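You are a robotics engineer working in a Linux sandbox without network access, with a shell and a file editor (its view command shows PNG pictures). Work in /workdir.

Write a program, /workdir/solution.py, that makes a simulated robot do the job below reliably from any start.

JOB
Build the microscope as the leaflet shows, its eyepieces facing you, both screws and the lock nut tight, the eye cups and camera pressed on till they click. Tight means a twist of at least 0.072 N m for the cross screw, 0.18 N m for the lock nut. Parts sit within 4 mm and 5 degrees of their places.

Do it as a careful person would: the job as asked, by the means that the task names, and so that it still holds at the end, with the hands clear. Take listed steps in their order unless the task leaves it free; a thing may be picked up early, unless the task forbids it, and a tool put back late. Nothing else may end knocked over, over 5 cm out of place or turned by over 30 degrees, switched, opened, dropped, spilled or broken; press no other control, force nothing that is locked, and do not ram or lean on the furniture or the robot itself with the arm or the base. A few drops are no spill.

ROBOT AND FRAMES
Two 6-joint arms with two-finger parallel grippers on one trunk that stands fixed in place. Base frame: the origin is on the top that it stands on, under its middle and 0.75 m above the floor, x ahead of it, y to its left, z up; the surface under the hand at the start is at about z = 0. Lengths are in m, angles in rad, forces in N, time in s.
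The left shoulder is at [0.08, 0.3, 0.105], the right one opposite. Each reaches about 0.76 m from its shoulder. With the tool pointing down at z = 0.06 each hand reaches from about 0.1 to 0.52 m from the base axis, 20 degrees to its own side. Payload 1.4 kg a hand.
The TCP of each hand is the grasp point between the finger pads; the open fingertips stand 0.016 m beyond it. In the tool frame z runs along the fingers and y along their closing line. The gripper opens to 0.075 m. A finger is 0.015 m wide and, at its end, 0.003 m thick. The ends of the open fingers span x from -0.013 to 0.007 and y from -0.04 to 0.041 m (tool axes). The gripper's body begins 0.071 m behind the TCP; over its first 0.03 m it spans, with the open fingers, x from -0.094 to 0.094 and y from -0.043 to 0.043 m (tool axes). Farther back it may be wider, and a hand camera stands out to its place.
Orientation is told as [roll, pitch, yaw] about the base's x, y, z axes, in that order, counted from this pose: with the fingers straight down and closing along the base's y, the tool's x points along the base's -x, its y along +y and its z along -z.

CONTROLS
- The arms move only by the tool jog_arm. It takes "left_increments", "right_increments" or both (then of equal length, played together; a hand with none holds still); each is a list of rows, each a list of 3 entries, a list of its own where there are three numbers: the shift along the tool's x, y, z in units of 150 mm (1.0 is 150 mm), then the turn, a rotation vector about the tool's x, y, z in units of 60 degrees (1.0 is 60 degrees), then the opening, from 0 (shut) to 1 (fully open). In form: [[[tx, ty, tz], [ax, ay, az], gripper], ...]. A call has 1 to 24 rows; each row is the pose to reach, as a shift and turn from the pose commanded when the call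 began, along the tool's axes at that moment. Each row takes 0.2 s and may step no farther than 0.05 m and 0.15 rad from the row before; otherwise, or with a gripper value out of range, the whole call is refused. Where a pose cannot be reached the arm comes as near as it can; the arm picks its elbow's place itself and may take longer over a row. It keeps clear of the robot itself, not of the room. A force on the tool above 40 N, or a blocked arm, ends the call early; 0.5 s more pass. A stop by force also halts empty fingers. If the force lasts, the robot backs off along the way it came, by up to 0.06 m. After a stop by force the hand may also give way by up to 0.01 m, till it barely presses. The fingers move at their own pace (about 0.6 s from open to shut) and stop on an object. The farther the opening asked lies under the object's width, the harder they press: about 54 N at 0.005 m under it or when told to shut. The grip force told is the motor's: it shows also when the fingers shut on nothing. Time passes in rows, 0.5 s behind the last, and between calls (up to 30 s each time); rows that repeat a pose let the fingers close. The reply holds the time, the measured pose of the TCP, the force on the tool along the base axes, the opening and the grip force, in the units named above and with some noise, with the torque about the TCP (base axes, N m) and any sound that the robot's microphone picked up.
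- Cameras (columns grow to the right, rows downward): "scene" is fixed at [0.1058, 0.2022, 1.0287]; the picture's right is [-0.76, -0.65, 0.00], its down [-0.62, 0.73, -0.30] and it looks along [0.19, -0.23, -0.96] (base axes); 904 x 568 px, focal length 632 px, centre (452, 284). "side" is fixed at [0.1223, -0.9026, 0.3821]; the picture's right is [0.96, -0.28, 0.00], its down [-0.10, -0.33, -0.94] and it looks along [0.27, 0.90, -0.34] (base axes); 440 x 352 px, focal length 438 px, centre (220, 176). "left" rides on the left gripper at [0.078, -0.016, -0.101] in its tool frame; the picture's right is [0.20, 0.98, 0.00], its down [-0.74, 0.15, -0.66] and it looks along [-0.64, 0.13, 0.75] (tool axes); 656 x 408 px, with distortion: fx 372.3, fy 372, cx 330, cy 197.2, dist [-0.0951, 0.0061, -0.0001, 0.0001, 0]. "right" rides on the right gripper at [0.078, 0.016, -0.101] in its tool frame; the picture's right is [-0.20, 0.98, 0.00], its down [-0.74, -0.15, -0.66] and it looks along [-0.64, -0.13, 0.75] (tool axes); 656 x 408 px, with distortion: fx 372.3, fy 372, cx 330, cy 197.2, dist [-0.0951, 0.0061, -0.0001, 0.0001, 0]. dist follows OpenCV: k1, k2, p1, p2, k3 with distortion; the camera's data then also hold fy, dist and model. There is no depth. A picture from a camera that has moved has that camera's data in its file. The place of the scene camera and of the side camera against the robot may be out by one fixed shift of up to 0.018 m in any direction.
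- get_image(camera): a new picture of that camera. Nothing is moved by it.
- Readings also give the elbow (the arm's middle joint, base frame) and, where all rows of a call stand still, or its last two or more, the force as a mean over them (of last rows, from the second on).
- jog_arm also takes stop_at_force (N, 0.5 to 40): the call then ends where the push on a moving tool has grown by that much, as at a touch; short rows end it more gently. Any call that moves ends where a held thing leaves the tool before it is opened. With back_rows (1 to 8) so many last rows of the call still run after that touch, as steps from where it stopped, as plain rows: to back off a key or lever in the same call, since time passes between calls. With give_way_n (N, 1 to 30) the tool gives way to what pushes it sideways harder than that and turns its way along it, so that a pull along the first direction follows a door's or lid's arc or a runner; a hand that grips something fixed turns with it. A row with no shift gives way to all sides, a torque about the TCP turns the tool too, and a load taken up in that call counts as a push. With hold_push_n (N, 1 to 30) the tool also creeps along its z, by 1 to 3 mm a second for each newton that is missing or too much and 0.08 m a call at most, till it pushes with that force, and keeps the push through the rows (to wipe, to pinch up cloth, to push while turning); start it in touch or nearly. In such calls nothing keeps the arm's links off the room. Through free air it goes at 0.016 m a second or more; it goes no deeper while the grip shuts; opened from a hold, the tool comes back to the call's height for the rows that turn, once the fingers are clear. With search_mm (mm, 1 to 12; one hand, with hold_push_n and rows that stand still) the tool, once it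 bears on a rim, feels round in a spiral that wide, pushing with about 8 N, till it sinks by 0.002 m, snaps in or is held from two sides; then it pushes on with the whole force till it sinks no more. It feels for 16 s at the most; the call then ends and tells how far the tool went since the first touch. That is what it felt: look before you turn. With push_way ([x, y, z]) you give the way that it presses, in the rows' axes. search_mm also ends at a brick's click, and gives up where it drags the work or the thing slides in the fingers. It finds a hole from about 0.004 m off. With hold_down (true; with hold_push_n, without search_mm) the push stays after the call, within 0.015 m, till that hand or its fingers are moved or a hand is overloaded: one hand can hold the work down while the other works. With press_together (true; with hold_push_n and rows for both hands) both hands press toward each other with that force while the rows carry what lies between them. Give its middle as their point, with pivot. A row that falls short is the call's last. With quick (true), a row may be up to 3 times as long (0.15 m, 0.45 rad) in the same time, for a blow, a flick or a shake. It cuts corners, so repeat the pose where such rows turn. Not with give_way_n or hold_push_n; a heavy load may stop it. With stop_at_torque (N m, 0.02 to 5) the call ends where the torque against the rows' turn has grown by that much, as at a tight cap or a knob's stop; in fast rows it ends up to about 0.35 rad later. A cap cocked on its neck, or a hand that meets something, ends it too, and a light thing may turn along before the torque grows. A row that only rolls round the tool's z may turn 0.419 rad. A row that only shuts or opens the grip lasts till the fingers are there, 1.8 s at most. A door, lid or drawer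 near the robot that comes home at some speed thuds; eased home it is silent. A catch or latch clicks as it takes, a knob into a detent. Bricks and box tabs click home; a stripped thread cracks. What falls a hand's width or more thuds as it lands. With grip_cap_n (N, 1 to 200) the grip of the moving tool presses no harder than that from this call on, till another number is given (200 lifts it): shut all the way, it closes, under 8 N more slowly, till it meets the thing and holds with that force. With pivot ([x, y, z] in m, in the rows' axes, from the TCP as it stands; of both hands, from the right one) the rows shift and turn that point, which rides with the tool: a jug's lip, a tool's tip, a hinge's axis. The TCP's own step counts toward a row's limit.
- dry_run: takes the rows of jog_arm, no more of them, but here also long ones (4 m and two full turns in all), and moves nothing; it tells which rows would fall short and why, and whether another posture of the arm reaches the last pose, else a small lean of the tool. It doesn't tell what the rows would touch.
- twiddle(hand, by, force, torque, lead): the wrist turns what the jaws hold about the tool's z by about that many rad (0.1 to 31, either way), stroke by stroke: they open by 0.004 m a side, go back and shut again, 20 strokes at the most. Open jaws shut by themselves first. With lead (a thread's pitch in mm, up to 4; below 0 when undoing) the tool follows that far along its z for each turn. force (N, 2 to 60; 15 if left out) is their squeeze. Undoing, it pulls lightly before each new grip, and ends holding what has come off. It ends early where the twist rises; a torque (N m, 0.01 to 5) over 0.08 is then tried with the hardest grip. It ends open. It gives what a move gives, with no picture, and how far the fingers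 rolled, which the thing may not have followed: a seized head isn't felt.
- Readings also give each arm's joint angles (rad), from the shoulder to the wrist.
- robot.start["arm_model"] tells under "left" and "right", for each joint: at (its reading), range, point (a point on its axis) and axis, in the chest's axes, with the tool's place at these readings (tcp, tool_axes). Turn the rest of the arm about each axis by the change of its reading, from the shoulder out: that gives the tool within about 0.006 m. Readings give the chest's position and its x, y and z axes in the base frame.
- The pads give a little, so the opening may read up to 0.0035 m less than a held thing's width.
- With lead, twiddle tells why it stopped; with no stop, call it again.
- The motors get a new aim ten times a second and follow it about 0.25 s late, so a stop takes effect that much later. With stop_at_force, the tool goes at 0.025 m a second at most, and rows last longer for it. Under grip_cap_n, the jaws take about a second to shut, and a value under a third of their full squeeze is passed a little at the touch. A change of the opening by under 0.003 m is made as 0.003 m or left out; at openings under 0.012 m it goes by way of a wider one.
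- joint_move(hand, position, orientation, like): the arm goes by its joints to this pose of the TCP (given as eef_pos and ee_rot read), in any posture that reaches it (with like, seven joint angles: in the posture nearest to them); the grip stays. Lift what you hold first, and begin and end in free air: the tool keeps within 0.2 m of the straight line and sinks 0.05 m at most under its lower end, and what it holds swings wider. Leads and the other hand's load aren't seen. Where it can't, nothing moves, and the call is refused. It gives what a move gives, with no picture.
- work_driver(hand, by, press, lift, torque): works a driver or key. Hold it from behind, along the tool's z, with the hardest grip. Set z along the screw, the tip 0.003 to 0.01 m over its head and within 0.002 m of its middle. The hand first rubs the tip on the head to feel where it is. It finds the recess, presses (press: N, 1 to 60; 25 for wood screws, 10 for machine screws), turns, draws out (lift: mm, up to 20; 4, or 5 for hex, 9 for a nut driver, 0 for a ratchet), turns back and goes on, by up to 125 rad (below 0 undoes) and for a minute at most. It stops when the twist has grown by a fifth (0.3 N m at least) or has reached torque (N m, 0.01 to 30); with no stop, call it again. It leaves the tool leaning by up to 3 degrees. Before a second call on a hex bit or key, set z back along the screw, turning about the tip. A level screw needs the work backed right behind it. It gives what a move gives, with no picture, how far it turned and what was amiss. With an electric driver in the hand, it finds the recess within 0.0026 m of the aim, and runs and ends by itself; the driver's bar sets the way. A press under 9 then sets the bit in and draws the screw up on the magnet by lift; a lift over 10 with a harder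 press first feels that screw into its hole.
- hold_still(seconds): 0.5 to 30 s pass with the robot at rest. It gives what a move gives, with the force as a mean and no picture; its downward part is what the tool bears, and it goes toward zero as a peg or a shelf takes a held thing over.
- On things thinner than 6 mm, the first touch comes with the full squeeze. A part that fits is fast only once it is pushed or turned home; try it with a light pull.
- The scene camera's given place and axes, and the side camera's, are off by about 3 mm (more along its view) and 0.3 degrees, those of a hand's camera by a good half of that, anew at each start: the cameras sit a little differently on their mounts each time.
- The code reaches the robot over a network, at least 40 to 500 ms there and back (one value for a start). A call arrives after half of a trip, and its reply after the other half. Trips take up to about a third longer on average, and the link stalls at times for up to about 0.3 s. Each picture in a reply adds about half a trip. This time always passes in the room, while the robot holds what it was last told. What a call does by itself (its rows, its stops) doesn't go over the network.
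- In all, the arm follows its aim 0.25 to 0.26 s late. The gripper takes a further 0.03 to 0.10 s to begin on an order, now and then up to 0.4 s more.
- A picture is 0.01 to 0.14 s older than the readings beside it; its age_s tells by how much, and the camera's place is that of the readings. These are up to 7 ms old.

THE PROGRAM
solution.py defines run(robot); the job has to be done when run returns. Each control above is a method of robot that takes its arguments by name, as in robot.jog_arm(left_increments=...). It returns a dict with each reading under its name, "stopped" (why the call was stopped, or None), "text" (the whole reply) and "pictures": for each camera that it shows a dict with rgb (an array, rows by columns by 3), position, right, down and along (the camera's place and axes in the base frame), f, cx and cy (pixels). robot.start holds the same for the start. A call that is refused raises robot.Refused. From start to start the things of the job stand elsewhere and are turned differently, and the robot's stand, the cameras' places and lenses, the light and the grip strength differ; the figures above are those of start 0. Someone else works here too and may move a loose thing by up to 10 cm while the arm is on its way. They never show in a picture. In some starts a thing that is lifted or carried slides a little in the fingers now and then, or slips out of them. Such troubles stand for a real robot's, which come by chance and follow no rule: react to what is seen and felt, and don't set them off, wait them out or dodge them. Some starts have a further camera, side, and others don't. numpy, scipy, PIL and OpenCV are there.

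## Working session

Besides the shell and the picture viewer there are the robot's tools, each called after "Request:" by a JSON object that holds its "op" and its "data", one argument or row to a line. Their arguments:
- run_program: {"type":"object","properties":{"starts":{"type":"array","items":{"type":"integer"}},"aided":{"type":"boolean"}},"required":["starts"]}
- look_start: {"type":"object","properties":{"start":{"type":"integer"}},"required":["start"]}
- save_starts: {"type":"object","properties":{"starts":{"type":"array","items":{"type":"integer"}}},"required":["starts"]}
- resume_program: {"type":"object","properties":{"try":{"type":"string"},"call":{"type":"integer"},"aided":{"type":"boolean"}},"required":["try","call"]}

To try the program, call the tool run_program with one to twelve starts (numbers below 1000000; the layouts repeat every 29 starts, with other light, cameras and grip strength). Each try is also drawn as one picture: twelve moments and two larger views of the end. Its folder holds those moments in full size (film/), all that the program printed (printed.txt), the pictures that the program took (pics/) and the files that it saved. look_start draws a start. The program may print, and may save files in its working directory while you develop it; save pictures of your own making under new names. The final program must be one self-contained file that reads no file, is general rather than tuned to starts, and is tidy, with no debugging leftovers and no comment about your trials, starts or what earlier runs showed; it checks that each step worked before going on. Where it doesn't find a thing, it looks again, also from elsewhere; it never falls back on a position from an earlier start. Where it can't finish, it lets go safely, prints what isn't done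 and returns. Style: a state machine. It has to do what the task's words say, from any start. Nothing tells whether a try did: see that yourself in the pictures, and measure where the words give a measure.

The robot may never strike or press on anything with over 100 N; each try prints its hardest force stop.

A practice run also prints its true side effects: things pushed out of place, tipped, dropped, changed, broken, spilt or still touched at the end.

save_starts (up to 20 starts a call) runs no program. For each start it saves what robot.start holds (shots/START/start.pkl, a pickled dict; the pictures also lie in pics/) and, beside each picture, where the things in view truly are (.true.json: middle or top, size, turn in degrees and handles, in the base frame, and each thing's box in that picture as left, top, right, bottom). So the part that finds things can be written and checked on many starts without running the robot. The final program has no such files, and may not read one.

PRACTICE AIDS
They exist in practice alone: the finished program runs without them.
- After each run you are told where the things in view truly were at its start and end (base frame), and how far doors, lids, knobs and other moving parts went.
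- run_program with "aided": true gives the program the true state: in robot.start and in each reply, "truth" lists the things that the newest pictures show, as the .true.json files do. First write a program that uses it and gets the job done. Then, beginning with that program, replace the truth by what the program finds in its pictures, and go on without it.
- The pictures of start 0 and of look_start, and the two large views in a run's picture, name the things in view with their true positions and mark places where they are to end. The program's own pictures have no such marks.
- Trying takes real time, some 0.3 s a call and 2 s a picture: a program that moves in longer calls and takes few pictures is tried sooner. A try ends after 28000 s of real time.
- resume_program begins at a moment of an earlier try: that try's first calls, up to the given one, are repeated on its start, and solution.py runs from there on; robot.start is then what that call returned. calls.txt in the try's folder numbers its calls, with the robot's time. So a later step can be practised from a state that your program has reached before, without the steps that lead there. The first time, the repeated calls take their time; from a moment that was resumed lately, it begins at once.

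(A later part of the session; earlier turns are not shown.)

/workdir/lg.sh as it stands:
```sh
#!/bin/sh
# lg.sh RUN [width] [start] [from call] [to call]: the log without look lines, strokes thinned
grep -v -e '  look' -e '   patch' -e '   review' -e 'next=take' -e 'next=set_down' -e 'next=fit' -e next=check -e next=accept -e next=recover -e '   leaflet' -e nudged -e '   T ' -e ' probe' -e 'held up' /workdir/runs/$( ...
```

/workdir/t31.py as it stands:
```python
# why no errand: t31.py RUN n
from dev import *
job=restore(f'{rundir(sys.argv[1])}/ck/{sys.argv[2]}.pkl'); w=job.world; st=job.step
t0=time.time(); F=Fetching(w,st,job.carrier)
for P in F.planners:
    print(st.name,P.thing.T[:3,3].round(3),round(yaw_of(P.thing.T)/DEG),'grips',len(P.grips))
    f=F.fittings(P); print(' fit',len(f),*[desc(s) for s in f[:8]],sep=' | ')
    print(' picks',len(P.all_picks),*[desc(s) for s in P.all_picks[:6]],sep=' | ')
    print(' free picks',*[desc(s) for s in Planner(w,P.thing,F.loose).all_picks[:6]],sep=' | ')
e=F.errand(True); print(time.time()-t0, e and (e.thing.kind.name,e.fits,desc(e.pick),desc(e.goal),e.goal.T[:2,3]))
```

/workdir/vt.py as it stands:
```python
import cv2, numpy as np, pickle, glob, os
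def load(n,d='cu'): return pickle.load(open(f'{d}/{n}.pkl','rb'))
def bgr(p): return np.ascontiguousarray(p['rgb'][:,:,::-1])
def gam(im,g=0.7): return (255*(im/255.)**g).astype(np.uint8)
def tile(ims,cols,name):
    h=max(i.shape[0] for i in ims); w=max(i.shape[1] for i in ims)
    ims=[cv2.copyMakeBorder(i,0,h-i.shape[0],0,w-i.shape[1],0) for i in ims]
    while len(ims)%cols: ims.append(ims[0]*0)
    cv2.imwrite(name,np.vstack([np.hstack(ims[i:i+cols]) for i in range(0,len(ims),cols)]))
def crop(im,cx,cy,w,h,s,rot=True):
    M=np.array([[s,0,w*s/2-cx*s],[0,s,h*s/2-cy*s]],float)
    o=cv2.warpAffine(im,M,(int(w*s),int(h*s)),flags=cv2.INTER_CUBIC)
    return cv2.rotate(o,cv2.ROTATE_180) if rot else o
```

View /workdir/v/a.png

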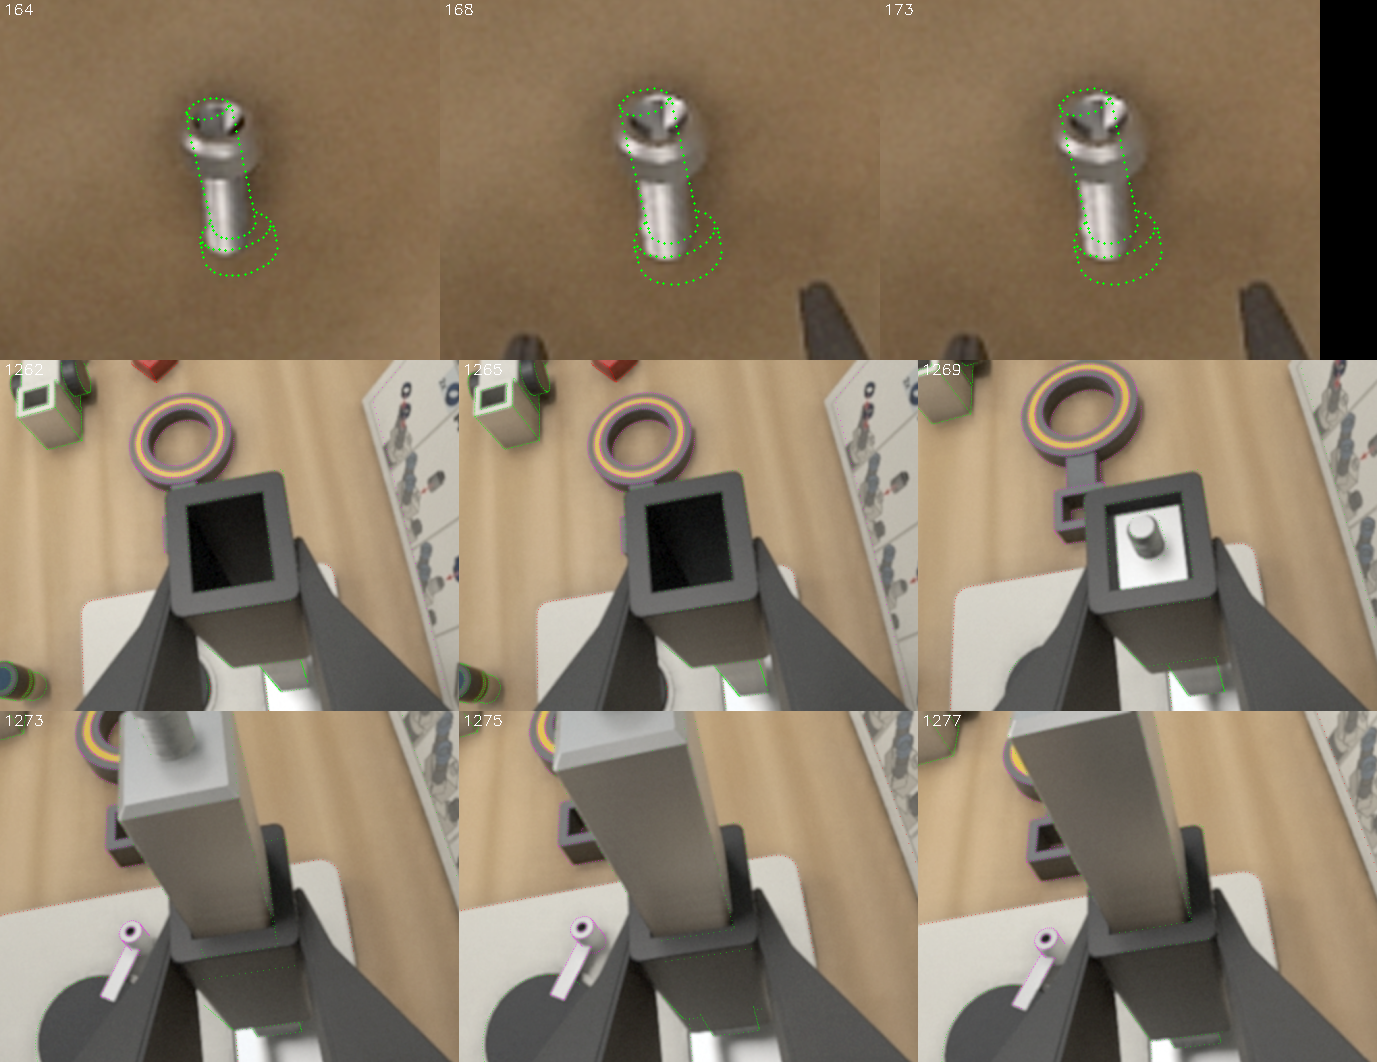

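```bash
cd /workdir; ./lg.sh 55 170 7 0 80 | grep -v '==' | head -12; ./lg.sh 55 170 23 0 420| grep -v '==' | awk 'NR<14 || /errand|TROUB/' | head -32; grep -e ' look' runs/055_start7/log.txt | awk '$1>25 && $1<50' | cut -c1-90; python3 ov.py 55_7 32 36 43 -s 0.7
```

```text
27 errand stage disc lock nut False r c0.5 l0 w32 h-90 z20 r c0.6 l0 w32 h0 z20 [0.185 -0.26]
35 grip lock nut 0.0309 [-0.4 1.2 -0.1|-0.3 0.2 -0.2]
38 load lock nut 0.7914 [0.2 -0.2 0.0|0.1 -0.3 0.0]
39 put lock nut [-1.0 0.0 -0.2|0.1 -0.3 0.4]
43 errand stage disc eye cup False r c0.5 l0 w34 h-34 z19 r c0.6 l0 w34 h0 z19 [0.195 -0.335]
51 grip eye cup 0.0313 [-0.6 0.3 0.5|-0.1 0.2 0.0]
54 load eye cup 0.5726 [0.5 -0.1 -0.5|-0.0 -0.4 -0.0]
55 put eye cup [-0.8 -1.4 -0.4|0.1 -0.2 0.2]
68 base grip 0.0476 [-6.2 -1.6 2] 24 24
69    ! stopped in row 14 (right hand): the force on the tool passed its limit at 40 N (the readings are from after the stop)
69 base turned 0.0095 [4.2 -2.5 1.3] [-0.09 0.07 0.78] [33.8 -34.2 -1.7|1.0 0.0 -64.5]
73 TROUBLE the base is not in its place
29 errand stage disc screw False r c0.6 l83.5 w9 h-14 z22 r c0.5 l83.5 w9 h-107 z22 [0.22 0]
39 grip screw 0.0078 [0.6 0.7 0.9|-0.1 0.0 -0.2]
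42 load screw 0.8863 [-0.7 0.2 -0.9|-0.1 -0.1 0.2]
43 put screw [0.1 -0.3 -0.5|0.6 -0.3 -0.1]
55 base grip 0.0477 [-2.7 -2 2] 43 44
56    ! stopped in row 5 (right hand): the held thing left the tool
56 base turned 0.0186 [-0.7 -0.7 0.4] [0.12 0.03 0.12] [3.2 -113.2 -0.9|-0.6 -1.1 -172.8]
60 TROUBLE the base is not in its place
69 base grip 0.0477 [2.2 0.8 2.5] 43 44
70    ! stopped in row 5 (right hand): the held thing left the tool
70 base turned 0.0033 [-1.3 -1.1 -0.6] [0.13 -0.05 0.15] [1.7 -106.5 -0.8|-2.0 -4.6 -173.0]
74 TROUBLE the base is not in its place
85 base grip 0.0477 [-1.4 -1.8 1.5] 43 44
90 TROUBLE the base is not in its place
119 TROUBLE the base is not in its place
136 TROUBLE the base is not in its place
152 TROUBLE the base is not in its place
170 TROUBLE the base is not in its place
245 TROUBLE the base is not in its place
338 TROUBLE the base is not in its place
367 TROUBLE the base is not in its place
411 TROUBLE there is no way to get at the stage disc
27   look head:245/0.82 barre:213/0.77 eyepi:98/0.80 clip:63/0.89 clip:26/0.88 tube:24/0.5
29   look base:283/0.87 cup:193/0.74 arm:149/0.68 nut:78/0.64 disc:50/0.97 eyepi:39/0.83
31   look base:264/0.84 arm:109/0.64 cup:87/0.77 nut:78/0.57 disc:57/0.97 eyepi:34/0.80
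38   look block:165/0.85 base:51/0.91 eyepi:64/0.73 disc:61/0.98 clip:57/0.83 tube:43/0.81
43   look base:96/0.82 block:153/0.85 eyepi:106/0.75 colum:95/0.80 nut:79/0.85 cup:81/0.72
45   look base:367/0.91 cup:197/0.74 block:188/0.89 tube:122/0.77 eyepi:111/0.63 clip:75/0
48   look base:253/0.89 cup:199/0.72 block:192/0.79 tube:129/0.77 eyepi:118/0.61 clip:60/0
32 base:264/0.84 arm:109/0.64 cup:87/0.77 nut:78/0.57 disc:57/0.97 eyepi:34/0.80
36 base:264/0.84 arm:109/0.64 cup:87/0.77 nut:78/0.57 disc:57/0.97 eyepi:34/0.80
43 base:96/0.82 block:153/0.85 eyepi:106/0.75 colum:95/0.80 nut:79/0.85 cup:81/0.72 disc:66/0.96 clip:60/0.85 eyepi:41/0.62 clip:40/0.86 screw:19/0.67 camer:9/0.56
```

View /workdir/v/a.png

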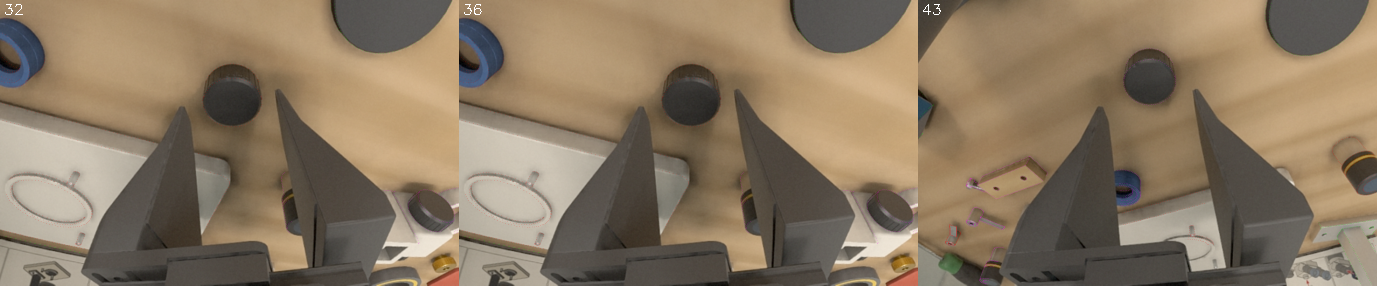

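```bash
cd /workdir; awk '$1>=411 && $1<=463' runs/055_start1/log.txt | grep -v -e patch -e '==' -e nudged| cut -c1-150 | head -24; python3 ov.py 55_1 414 417 420 451 454 457 -s 3 -k screw -c 0,0,150,110 >/dev/null; python3 t31.py 55_3 514 2>&1 | tail -12
```

```text
414   look screw:43/0.52
417   look screw:48/0.49
422    held up [3.47 -1.57 -0.0219]
424 grip screw 0.0174 [0.8 -2.6 -3.0|0.6 1.0 -0.1]
425    ! stopped in row 1 (left hand): the force on the tool passed its limit at 40 N (the readings are from after the stop); the commanded pose is no
426 TROUBLE the screw is not in its place
428   look 
430   look base:209/0.84 lamp:275/0.92 arm:227/0.89 head:133/0.66 barre:128/0.92 colum:104/0.74 block:67/0.81 camer:61/0.75 space:60/0.71 space:58/0.9
432   look 
436   look space:133/0.66
438   look arm:47/0.71 space:44/0.97 space:24/0.49 lamp:22/0.93
440   look space:114/0.56 lamp:33/0.91 space:34/0.97
444   look 
448   look lamp:197/0.77 arm:190/0.81 space:108/0.62
448 swing 24 40
448 errand right screw screw False r c2.6 l0 w19 h-3 z11 r c2.7 l0 w19 h0 z11 [0.49 -0.27]
450   look lamp:87/0.74 screw:38/0.30
452   look lamp:509/0.71 base:32/0.81 screw:31/0.53 clip:13/0.62
454   look lamp:67/0.74 screw:38/0.31
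457   look lamp:68/0.89 screw:43/0.29
461 grip screw 0 [0.3 -2.0 1.0|0.6 -0.3 0.2]
463 TROUBLE the screw is not in its place
right screw [ 0.57 -0.58  0.  ] -2 grips 168
 fit | 25 | r c1.8 l10 w9 h61^ z29 b0.9 | r c1.9 l0 w9 h-175 z30 b1.0 | r c1.9 l0 w9 h-175 z30 b1.0 | r c2.0 l10 w9 h61^ z30 b1.0 | r c2.1 l0 w9 h-175 z30 b1.0 | r c2.1 l0 w9 h-175 z30 b1.0 | r c2.1 l20 w9 h46^ z28 b1.1 | r c2.2 l10 w9 h61^ z31 b1.2
 picks | 0
 free picks
4.891185522079468 None
```

View /workdir/v/a.png

```text
The path /workdir/v/a.png does not exist. Please provide a valid path.
```

```bash
cd /workdir; wc -l src/*.py; cat src/k_hands.py
```

```text
   128 src/a_geom.py
   187 src/b_shape.py
   172 src/c_parts.py
   216 src/d_picture.py
   127 src/e_kin.py
   184 src/f_belief.py
   213 src/g_world.py
   234 src/h_find.py
   124 src/h_space.py
   269 src/i_plan.py
   161 src/j_arm.py
   252 src/k_hands.py
   192 src/l_fit.py
   116 src/m_turn.py
    88 src/n_base.py
   214 src/o_job.py
  2877 total
from j_arm import *
# ---------------------------------------------------------------------------------------------
# Looking, picking and putting.

POSTURES = [rz(heading * DEG) @ ry(-lean * DEG) @ DOWN @ rz(roll * DEG)
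            for heading in range(0, 360, 20) for lean in (0, 15, 30, 45) for roll in (0, 45, -45, 90, -90, 135, -135, 180)
            if lean or not roll]
LOOKOUTS = np.array([(0.5, 0.3), (0.2, 0.3), (0.18, 0.1), (0.45, 0.1), (0.47, -0.12), (0.17, -0.1), (0.18, -0.29), (0.48, -0.3)])


class Hands:
    def __init__(self, robot):
        self.robot, self.world = robot, World(robot.start)
        self.arms = {hand: Arm(robot, self.world, hand) for hand in HANDS}

    def look(self, camera, steady=None):
        reply = self.robot.get_image(camera=camera)
        data = reply["pictures"][camera]
        self.world.listen(reply)
        if camera in self.arms:
            self.arms[camera].read_picture(data)
        return self.world.follow(self.world.view(data, camera), steady)

    def look_at_load(self, arm, steady=False):
        """Tells how well the held thing is seen. It may have slid or swung between the pads."""
        thing = arm.held
        view = self.look(arm.hand, thing if steady else None)
        if view.quality.get(thing, 0.0) < (SEEN if steady else 0.55):
            down, A = -arm.tool.T[2, :3] * (1, 0, 1), adjoint(inv(thing.local))
            poses = [pose(down * drop) @ ry(angle * DEG) @ thing.local for drop in (0, 0.011) for angle in (0, -12, 12, -24, 24)]
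            self.world.seek(view, thing, poses, A @ spread(np.array([4, 0.5, 4]) * MM, np.array([1, 4, 1])) @ A.T)
        return view.quality.get(thing, 0.0)

    def park(self, hand):
        arm = self.arms[hand]
        if np.abs(arm.tool.q - PARK[hand]).max() > 0.1:
            arm.travel(PARK[hand], FULL, self.world.unknown_height())

    def park_both(self):
        for hand in sorted(HANDS, key=lambda hand: -norm(self.arms[hand].tool.q - PARK[hand])):
            self.park(hand)

    def use(self, hand):
        self.park(OTHER[hand])
        return self.arms[hand]

    def viewpoint(self, hand, point, distances, wish, floor=0.0):
        """Joints at which the hand's camera looks at a point. wish gives a cost for the line of sight."""
        tool, options = self.world.tools[hand], []
        space = Space(self.world, hand, [(t.shape, t.T) for t in self.world.known()], True, floor)
        ray = MOUNT[hand][:3, :3] @ unit(np.array([0, -0.18, 1]))
        for k, distance in enumerate(distances):
            for R in POSTURES:
                T = pose(point) @ R @ pose(-MOUNT[hand][:3, 3] - ray * distance)
                q = tool.rough_joints(T) if T[2, 3] > floor + 0.03 else None
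                if joint_room(q) > 0.1 and not self.world.refuses(hand, q):
                    options.append((wish(R[:3, :3] @ ray) + 0.15 * norm(q - tool.q) + 0.2 * k, len(options), q))
        return next((q for _, _, q in sorted(options)[:150] if min(space.gaps(q, FULL)) > 0.02), None)

    def inspect(self, point, wish, hand="right"):
        """Looks at a point from near by with a hand's camera."""
        q = self.viewpoint(hand, point, (0.17, 0.21, 0.26), wish)
        if q is not None:
            self.use(hand).travel(q, FULL)
        return self.look(hand)

    def search(self, camera, fallen=False):
        search = Search(self.world, self.look(camera))
        search.run(fallen)
        return search.strangers

    def search_at(self, point, distance, slant=(0, 0), fallen=False):
        """Searches round a point of the table with a hand's camera. Gives the places of what it can't name."""
        floor, sight = self.world.unknown_height(), unit(np.r_[slant, -1.0])
        for hand in HANDS if point[1] < 0.08 else HANDS[::-1]:
            q = self.viewpoint(hand, np.r_[point[:2], 0], distance + np.arange(4) * 0.05, lambda ray: angle_between(ray, sight), floor)
            if q is not None:
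                self.use(hand).travel(q, FULL, floor)
                return self.search(hand, fallen)
        return []

    def survey(self):
        """Looks over the whole table."""
        for camera in ("scene", *HANDS):
            search = Search(self.world, self.world.follow(self.world.view(self.robot.start["pictures"][camera], camera)))
            search.run()
        for hand, arm in self.arms.items():
            arm.play(joint_rows(hand, arm.tool.q, arm.tool.q - (0, 0.4, 0, 0, 0, 0)))
            self.park(hand)
        self.search("scene")
        self.find([self.world.base], np.array([0.35, -0.3]))
        self.look_round()

    def look_round(self):
        for point in self.lookouts():
            self.search_at(point, 0.3)
        self.find(self.world.things[:-3], self.world.base.T[:2, 3])

    def lookouts(self):
        base = self.world.base
        return np.clip(LOOKOUTS + (0, base.T[1, 3] if base.known else -0.25), -0.75, 0.6)

    def find(self, things, near):
        """Searches round a place, then wherever something unnamed lies, from new sides till the things are found."""
        for distance, slant in ((0.26, (0, 0)), (0.2, (0.5, -0.4)), (0.24, (0.3, 0.7))):
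            if all(thing.known for thing in things):
                return
            strangers, seen = self.search_at(near, distance, slant, True), [near]
            if not all(thing.known for thing in things):
                self.park_both()
                strangers += self.search("scene", True)
            while not all(thing.known for thing in things):
                places = [(norm(p[:2] - near) + cost, p[:2]) for group, cost in ((strangers, 0), (self.lookouts(), 0.3)) for p in group
                          if min(norm(p[:2] - other) for other in seen) > 0.07 and -0.02 < p[0] < 0.7]
                if not places:
                    break
                seen.append(min(places, key=lambda place: place[0])[1])
                strangers += self.search_at(seen[-1], distance, slant, True)

    def forget(self, thing):
        """Takes a thing to be somewhere on the table near where it was. A hand that had it opens."""
        arm = next((arm for arm in self.arms.values() if arm.held is thing), None)
        thing.attach(None)
        thing.known = False
        if arm:
            arm.tool.load = 0.0
            arm.grip(min(arm.holding + 7 * MM, FULL))

    def examine(self, thing, step, skipped=0):
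        """Looks at a fitted part till it has been seen well, first from where the hand is unless that is skipped.

        The height of a shallow part shows only from the side."""
        middle, best = apply(thing.T, thing.shape.centre), 0.0
        hand = max(HANDS, key=lambda hand: norm(self.arms[hand].tool.q - PARK[hand]))
        for other in self.world.built():
            other.loosen(other.play * np.outer(*[np.eye(6)[5]] * 2) / 4)
        wishes = (None, lambda ray: abs(ray[2] + (0.7 if step.spins else 0.3)), lambda ray: abs(ray[2] + 0.8) + abs(ray[1] - 0.4),
                  lambda ray: abs(ray[2] + 0.5) + abs(ray[1] + 0.6))
        for k, wish in list(enumerate(wishes))[skipped:]:
            view = self.inspect(middle, wish) if wish else self.look(hand)
            if k and not view.shows(thing):
                poses = [step.seat @ shift(0, 0, z) @ rz(angle * DEG) for z in np.arange(0, step.depth + 5 * MM, 8 * MM)
                         for angle in ((0, -12, 12, -24, 24) if step.spins else (0,))]
                self.world.seek(view, thing, poses, thing.nudged())
            best = max(best, view.quality.get(thing, 0.0))
            note("result", view.quality.get(thing), view.amount.get(thing), step.offset(thing), np.sqrt(np.diag(thing.doubt(thing.parent))))
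            if view.shows(thing) and (k or step.depth > 5 * MM):
                return
        if best < 0.3:
            raise Lost(thing)

    def pick(self, thing, stance):
        arm = self.seize(thing, stance)
        arm.tool.load = thing.kind.mass
        arm.glide([pose(thing.rise) @ arm.tool.T], 5 * MM)

    def seize(self, thing, stance):
        """Shuts the fingers on a thing. One that the coming hand sees badly is first checked from above."""
        arm, grip, middle = self.use(stance.hand), stance.grip.T, apply(stance.T, thing.shape.centre)
        thing.relabel(min((thing.T @ turn for turn in thing.kind.turns), key=lambda T: norm(T - stance.T)))

        def goal(back):
            return pose(stance.way * back) @ thing.T @ grip

        def check_place():
            if np.linalg.norm(apply(thing.T, thing.kind.skin) - apply(stance.T, thing.kind.skin), axis=1).max() > 8 * MM:
                raise Trouble("the %s has moved" % thing.kind.name)

        def seen(checked):
            view = self.look(arm.hand, thing if checked else None)
            check_place()
            return view.quality.get(thing, checked) > (0.2 if checked else SEEN)

        grazing = unit((goal(0) @ MOUNT[arm.hand])[:3, 3] - middle)[2] < 0.45
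        for checked in (True,) if grazing else (False, True):
            if checked and not self.inspect(middle, lambda ray: 2 * ray[2], arm.hand).shows(thing):
                raise Lost(thing)
            check_place()
            arm.travel(arm.joints_for(goal(APPROACH)), stance.opening)
            if seen(checked):
                break
        else:
            raise Lost(thing)
        arm.settle(goal(APPROACH), 2 * MM)
        arm.glide([goal(14 * MM)])
        seen(True)
        arm.settle(goal(14 * MM), 1 * MM)
        arm.glide([goal(0)], 5 * MM)
        arm.settle(goal(0), 0.7 * MM)
        width = arm.grip(stance.grip.squash and stance.grip.width - stance.grip.squash, 200)
        note("grip", thing.kind.name, width, twist(inv(goal(0)) @ arm.tool.T))
        if abs(width - stance.grip.width + 1.5 * MM) > 3.5 * MM:
            arm.grip(stance.opening)
            arm.glide([goal(APPROACH)])
            raise Lost(thing)
        self.clasp(arm, thing, grip)
        return arm

    def clasp(self, arm, thing, grip):
        """Takes in that the closing fingers have centred the thing and squared it to themselves."""
        thing.attach(arm.tool)
        A = adjoint(inv(thing.local))
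        thing.loosen(A @ spread(np.array([0.3, 3, 0.3]) * MM, np.array([2, 0.5, 2])) @ A.T)
        axes = np.eye(6)[[1, 3, 5]]
        arm.tool.measure(thing, axes @ twist(thing.local @ grip), np.diag([0.3 * MM, 0.5 * DEG, 0.5 * DEG]) ** 2, axes)
        arm.holding = arm.tool.width

    def release(self, arm, stance, parent):
        thing = arm.held
        thing.attach(parent)
        arm.tool.load = 0.0
        arm.grip(stance.opening)
        return thing

    def withdraw(self, arm, stance):
        T = arm.tool.T
        arm.glide([pose(stance.way * 8 * MM) @ T], 4 * MM)
        arm.glide([pose(stance.way * APPROACH) @ T])

    def put(self, stance):
        """Sets the held thing down on the table."""
        arm = self.arms[stance.hand]
        thing = arm.held

        def goal(height):
            return pose(UP * height) @ stance.T @ inv(thing.local)

        arm.travel(arm.joints_for(goal(HOVER)))
        note("load", thing.kind.name, self.look_at_load(arm), twist(thing.local @ stance.grip.T))
        arm.settle(goal(HOVER), 2 * MM)
        arm.glide([goal(4 * MM), goal(-1.5 * MM)], 4 * MM)
        note("put", thing.kind.name, twist(inv(stance.T) @ thing.T))
        self.release(arm, stance, None)
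        thing.put(shift(*(thing.T - stance.T)[:2, 3], 0) @ stance.T, 1.5 * MM, 2 if thing.kind.folds else 0.1)
        self.withdraw(arm, stance)
        self.look(arm.hand)

    def put_away(self, arm, pick):
        """Sets the held thing down on the nearest free spot."""
        planner = Planner(self.world, arm.held)
        errand = planner.transfer([pick], planner.spots(pick.T[:3, 3]))
        if errand is None:
            raise Stuck("there is no place to put the %s down" % arm.held.kind.name)
        self.put(errand.goal)

    def lower_and_open(self):
        """The last resort: a held thing is lowered till it rests on something, and let go."""
        for arm in self.arms.values():
            if arm.held:
                drop = apply(arm.held.T, arm.held.kind.skin)[:, 2].min()
                arm.glide([shift(0, 0, -drop) @ arm.tool.T], 5 * MM, stop_at_force=10)
                self.forget(arm.held)
```

```bash
cd /workdir; cat src/l_fit.py src/m_turn.py
```

```text
from k_hands import *
# ---------------------------------------------------------------------------------------------
# Fitting a held part into or over its seat.


class Fitting:
    def __init__(self, hands, step, carrier, stance):
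        self.hands, self.world, self.step, self.carrier, self.stance = hands, hands.world, step, carrier, stance
        self.arm = hands.arms[stance.hand]
        self.thing = self.arm.held
        self.seat = step.seat @ min(step.kind.turns, key=lambda turn: norm(carrier.T @ step.seat @ turn - stance.T))

    @property
    def axis(self):
        return (self.carrier.T @ self.seat)[:3, 2]

    def goal(self, height):
        return self.carrier.T @ self.seat @ shift(0, 0, height) @ inv(self.thing.local)

    def offset(self):
        return twist(inv(self.carrier.T @ self.seat) @ self.thing.T)

    def look(self):
        """Near its seat, a part's shadow may be taken for it."""
        quality = self.hands.look_at_load(self.arm, True)
        if quality < SEEN:
            note("held thing not seen", quality)

    def slipped(self):
        slip = twist(self.thing.local @ self.stance.grip.T)
        return norm(slip[:3]) > 7 * MM or abs(slip[4]) > 12 * DEG

    def look_in_touch(self):
        """The wrist bends under a load, and the part may slide in the fingers."""
        tool = self.arm.tool
        tool.loosen(40 * tool.wobble())
        self.thing.loosen(loosely(self.thing.shape, 0.4 * MM, 0.7))
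        self.carrier.loosen(self.carrier.play / 2)
        self.look()
        tool.loosen(40 * tool.wobble())

    def hover(self):
        arm, depth = self.arm, self.step.depth
        arm.glide([self.goal(depth + 4 * MM)], 4 * MM)
        self.look()
        arm.settle(self.goal(depth + 3 * MM), 0.35 * MM, self.thing.local[:3, 3], self.axis)
        note("hover", self.offset(), np.sqrt(np.diag(self.thing.doubt(self.carrier))), arm.force)

    def feel_round(self, millimetres):
        arm = self.arm
        arm.play([arm.aim] * 2, hold_push_n=6, push_way=(arm.aim[:3, :3].T @ -self.axis).tolist(), search_mm=millimetres)
        arm.aim, arm.lead = arm.told, np.zeros(6)

    def sunk(self):
        self.look_in_touch()
        note("seen", self.offset() - [0, 0, self.step.depth, 0, 0, 0], self.arm.force)
        return self.step.depth - self.offset()[2]

    def insert(self):
        arm, step = self.arm, self.step
        self.world.clicked = False
        arm.travel(arm.joints_for(self.goal(step.depth + HOVER)))
        quality = self.hands.look_at_load(arm)
        note("load", self.thing.kind.name, quality, twist(self.thing.local @ self.stance.grip.T))
        if quality > 0.3 and not self.slipped():
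            arm.settle(self.goal(step.depth + HOVER), 2 * MM, self.thing.local[:3, 3], self.axis)
            free = arm.force
            for attempt in range(6):
                self.hover()
                if (arm.force - free) @ self.axis > 11:
                    break
                if self.enter(attempt) and self.slide():
                    return
                self.back_off(4 * MM)
                if self.slipped():
                    break
            self.back_off(HOVER)
        if self.slipped():
            raise Trouble("the %s has slid in the fingers" % step.name)
        self.world.refused.append((arm.hand, arm.tool.q))
        raise Trouble("the %s does not go in" % step.name)

    def back_off(self, height):
        self.arm.glide([pose(self.axis * max(self.step.depth + height - self.offset()[2], height / 2)) @ self.arm.tool.T], 4 * MM)
        self.look_in_touch()

    def enter(self, attempt):
        """Brings the part's end into the seat. Feeling round would tip a part that is held high, so that comes later."""
        arm, step = self.arm, self.step
        way, hard = min(step.depth - step.short, 5 * MM), not self.stance.grip.squash
        low = hard and self.stance.grip.T[2, 3] < 45 * MM
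        if not (low and attempt):
            arm.glide([self.goal(step.depth - way - 2 * MM)], 1.5 * MM)
            note("probe", self.offset() - [0, 0, step.depth, 0, 0, 0], arm.force)
            if self.sunk() > 0.5 * way:
                return True
        if low or attempt > 1 and hard:
            self.feel_round(4 if low else 2)
        return self.sunk() > 0.5 * way

    def slide(self):
        """Takes the part the rest of the way, and tells whether it got there."""
        arm, step = self.arm, self.step
        while self.offset()[2] > step.short + 0.02:
            height = self.offset()[2]
            arm.glide([self.goal(max(height - 0.04, step.short + 0.01))], 6 * MM)
            self.look_in_touch()
            note("slid", self.offset(), arm.force)
            if self.offset()[2] > height - 5 * MM:
                return False
        arm.glide([self.goal(step.short - 2 * MM)], 3 * MM)
        self.look_in_touch()
        note("home", self.offset(), arm.force)
        return self.offset()[2] < step.short + (5 * MM if step.clicks else 2.5 * MM)

    def straighten(self):
        """Turns a part that is in its seat to the right heading."""
        for _ in range(3):
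            place = apply(self.thing.T, (0, 0, 0))
            self.arm.glide([about(place, nudge(np.r_[0, 0, 0, -self.axis * self.offset()[5]])) @ self.arm.tool.T], 2 * MM)
            self.arm.keep_aim(self.arm.tool.T)
            self.look_in_touch()
            note("straightened", self.offset(), self.arm.force)
            if abs(self.offset()[5]) < 1 * DEG:
                break

    def let_go(self):
        """A part that spins would be turned by a wrist that springs back, so the hand first eases off."""
        arm, step = self.arm, self.step
        if step.spins:
            arm.glide([pose(self.axis * 0.5 * MM) @ arm.tool.T])
        self.hands.release(arm, self.stance, self.carrier)
        self.thing.reset(self.carrier, step.seat @ shift(0, 0, step.thread.travel if step.thread else 0),
                         loosely(self.thing.shape, 1.5 * MM, np.array([2, 2, 3 if step.kind.folds else 0.1])))
        self.hands.withdraw(arm, self.stance)


class Pressing:
    """Presses a part that sits on the head home with the fingertips."""

    OPENING, FORCES = 26 * MM, (5, 9, 13, 17, 21, 25, 29)

    def __init__(self, hands, step, thing):
        self.hands, self.step, self.thing = hands, step, thing
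        stances = Planner(hands.world, thing).in_place()
        if not stances:
            raise Stuck("no hand has room to press the %s" % step.name)
        stance = min(stances, key=lambda stance: stance.cost + 10 * max(0.05 - self.room(stance), 0))
        note("pressing", desc(stance), self.room(stance))
        self.arm = hands.use(stance.hand)
        thing.relabel(stance.T)
        corners = apply(stance.grip.T, TIP_CORNERS)
        tip = np.average(corners, 0, np.exp(-corners[:, 2] / MM))
        self.touch = pose(UP * thing.shape.high[2] - tip) @ stance.grip.T

    def room(self, stance):
        """How far the command stays from the joints' limits in a firm push."""
        tool = self.hands.world.tools[stance.hand]
        q = tool.rough_joints(stance.T @ shift(0, 0, 0.015) @ stance.grip.T)
        return -1.0 if q is None else joint_room(q + tool.leading(q, FINGERTIP, -24 * stance.T[:3, 2]))

    def goal(self, height):
        return self.thing.T @ shift(0, 0, height) @ self.touch

    def look(self):
        tool, head = self.arm.tool, self.thing.parent
        tool.loosen(40 * tool.wobble())
        head.loosen(head.play / 2)
        self.hands.look(self.arm.hand)

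    def run(self):
        """Pushes harder and harder till the click is heard. The push aims at the head's axis, or the head would spin."""
        arm, world = self.arm, self.hands.world
        arm.travel(arm.joints_for(self.goal(HOVER + 8 * MM)), self.OPENING)
        for height, tolerance in ((12 * MM, 1.5 * MM), (4 * MM, 0.7 * MM)):
            self.hands.look(arm.hand)
            arm.glide([self.goal(height)], 5 * MM)
            arm.settle(self.goal(height), tolerance, FINGERTIP, self.thing.T[:3, 2])
        start, axis, place = self.goal(-1 * MM), self.thing.T[:3, 2], self.thing.T[:3, 3]
        inward = unit((self.thing.parent.T[:3, 3] - apply(start, FINGERTIP)) * (1, 1, 0))
        way, aside, pushes = inward * norm(axis[:2]) - UP * axis[2], np.zeros(3), []
        for force in self.FORCES:
            pushes += [arm.command(pose(aside) @ start, way * (force - less)) for less in (4, 2, 0)]
            going = arm.play(pushes[-3:] + pushes[-1:] * 2)
            self.look()
            drift, slide = self.thing.T[:3, 3] - place, apply(arm.tool.T - start, FINGERTIP)
            drift, slide = (v - axis * (axis @ v) for v in (drift, slide))
            aside -= 0.7 * drift
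            note("pressed", force, self.step.offset(self.thing), drift * 1000, slide * 1000, arm.force)
            if world.clicked or not going or max(norm(drift), norm(slide)) > 10 * MM:
                break
        arm.play(pushes[::-2] + [arm.command(pose(axis * height) @ start) for height in (0, 4 * MM, 10 * MM, HOVER + 8 * MM)])
from l_fit import *
# ---------------------------------------------------------------------------------------------
# Running a screw or a nut down. The tool can't stand upright over either, so the leaning hand
# pinches the head and swings round the thread's axis, stroke by stroke. Its pads are the clutch.


class Swing:
    """A way to hold a head, and the angles round its axis between which the hand is free to go."""

    def __init__(self, hand, lean, flip):
        self.hand, self.lean, self.flip, self.first, self.last = hand, lean, flip, 0.0, 0.0

    @property
    def middle(self):
        return (self.first + self.last) / 2

    @property
    def size(self):
        return self.first - self.last


class Turning:
    def __init__(self, hands, step, carrier, thing):
        self.hands, self.step, self.carrier, self.thing = hands, step, carrier, thing
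        self.head, self.thread = step.kind.shape.solids[-1], step.thread
        self.opening = 2 * self.head.outer[0] + 6 * MM
        self.swing = self.arm = None

    def goal(self, swing, angle, height):
        """The tool's pose, with the fingers' lowest corner on the axis, for a head that stands so high."""
        corner = self.head.T[2, 3] - self.head.height + max(height, 0) + self.thread.over
        return (self.carrier.T @ self.step.seat @ rz(angle) @ shift(0, 0, corner)
                @ ry(-swing.lean) @ DOWN @ rz(swing.flip) @ mm(6 if swing.flip else -7, 0, -16))

    def plan(self, ignored=()):
        """The swing that is longest, and easy on the joints."""
        planner, angles, options = Planner(self.hands.world, self.thing, ignored), np.arange(360, 0, -4) * DEG, []

        def free(swing, angle):
            poses = [self.goal(swing, angle, height) for height in (2 * MM, self.thread.travel + 8 * MM)]
            return (all(planner.strain(swing.hand, T) < math.inf for T in poses)
                    and planner.crowding(swing.hand, poses, self.opening + 7 * MM) < math.inf)

        for swing in [Swing(hand, lean * DEG, flip) for hand in HANDS for lean in (*LEANS[1:-1], 15, 54) for flip in (0, math.pi)]:
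            marks = [free(swing, angle) for angle in angles] * 2
            count, k = max(((marks[k:k + 30] + [False]).index(False), k) for k in range(len(angles)))
            swing.first, swing.last = angles[k], angles[k] - (count - 1) * 4 * DEG
            options.append((count * (1 if swing.hand == "right" else 0.7) - 3 * swing.lean, swing))
        return max(options, key=lambda option: option[0])[1]

    def clearing(self):
        """An errand that takes a part away, if that makes the swing much longer."""
        world = self.hands.world
        loose, now = world.movable(), self.plan()
        swing = now if now.size > 50 * DEG else self.plan(loose)
        note("swing", now.size / DEG, swing.size / DEG)
        if now.size > 0.6 * swing.size:
            return None
        tool = world.tools[swing.hand]
        balls = np.vstack([tool.balls(tool.rough_joints(self.goal(swing, angle, 2 * MM)), self.opening + 7 * MM)
                           for angle in np.linspace(swing.first, swing.last, 8)])
        return removal(world, [thing for thing in loose if thing is not self.thing and touches(thing, balls, BODY_GAP)], balls)

    def approach(self, height):
        arm, swing, middle = self.arm, self.swing, self.swing.middle
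        arm.travel(arm.joints_for(self.goal(swing, middle, height + HOVER)), self.opening)
        for level, tolerance in ((height + 9 * MM, 1 * MM), (max(height, 4 * MM), 0.6 * MM)):
            self.hands.look(arm.hand, self.thing)
            arm.glide([self.goal(swing, middle, level)], 3 * MM)
            arm.settle(self.goal(swing, middle, level), tolerance, FINGERTIP)
        arm.glide([self.goal(swing, angle, height) for angle in np.linspace(middle, swing.first, 6)], 0.012)

    def stroke(self, height, push=0.0, **options):
        """Pinches the head, swings ahead, lets go and swings back. Tells whether it "turned", "stopped" or "missed"."""
        arm, swing = self.arm, self.swing
        angles = np.linspace(swing.first, swing.last, int(swing.size / 0.135) + 2)
        rows = [arm.command(shift(0, 0, -push * (angle < swing.first)) @ self.goal(swing, angle, height)) for angle in angles]
        lead, width = arm.lead, arm.grip(0, self.thread.squeeze, rows[1:], **options)
        stopped = arm.reply["stopped"]
        f, t, g, e = arm.force, arm.reply[arm.hand + "_wrist_torque"], arm.reply[arm.hand + "_grip_force"], twist(inv(self.goal(swing, swing.last, height)) @ arm.tool.T)
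        reached = min(range(len(rows)), key=lambda k: norm(rows[k] - arm.aim))
        arm.grip(self.opening, then=rows[max(reached - 1, 0)::-1])
        error = apply(self.goal(swing, swing.first, height), FINGERTIP) - apply(arm.tool.T, FINGERTIP)
        arm.lead = np.clip(lead + np.r_[0.3 * error[:2], np.zeros(4)], -0.02, 0.02)
        note("  stroke", height * 1e3, width, g, f, np.array(t), e, error * 1e3, arm.force, reached)
        if abs(width - 2 * self.head.outer[0]) > 2.5 * MM or norm(error) > 4 * MM or stopped and "torque" not in stopped:
            return "missed"
        return "stopped" if stopped else "turned"

    def leave(self, height):
        self.thing.reset(self.carrier, self.step.seat @ shift(0, 0, max(height, 0)), spread(np.array([0.1, 0.1, 0.7]) * MM, 0.1))
        self.arm.glide([self.goal(self.swing, self.swing.first, height + 7 * MM), self.goal(self.swing, self.swing.middle, height + HOVER)], 6 * MM)

    def run(self, again):
        """Turns till two strokes running meet the twist, then lets the pads slip on the head twice."""
        self.swing = self.plan()
        if self.swing.size < 10 * DEG:
            raise Stuck("no hand has room to turn the %s" % self.step.name)
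        self.arm = self.hands.use(self.swing.hand)
        each = 1.1 * self.swing.size / (2 * math.pi) * self.thread.pitch
        height = float(np.clip(self.step.offset(self.thing)[2], 0, self.thread.travel)) if again else self.thread.travel
        for _ in range(8):
            self.approach(height)
            results = []
            while "missed" not in results and len(results) < 40 and height > -2 * self.thread.travel:
                firm, push = results.count("stopped") > 1, 1.5 * MM * (height > self.thread.travel - 3 * each)
                results.append(self.stroke(height) if firm else self.stroke(height, push, stop_at_torque=self.thread.twist))
                height -= each * (results[-1] == "turned" and not firm)
                if results[-4:] == ["stopped", "stopped", "turned", "turned"]:
                    return self.leave(0.0)
                if results[-2:] == ["stopped", "turned"] and not firm:
                    results = ["turned"] * len(results)
                elif results[-1] == "stopped":
                    height = min(height, 0.0)
            self.leave(height)
        raise Trouble("the %s does not get tight" % self.step.name)
```

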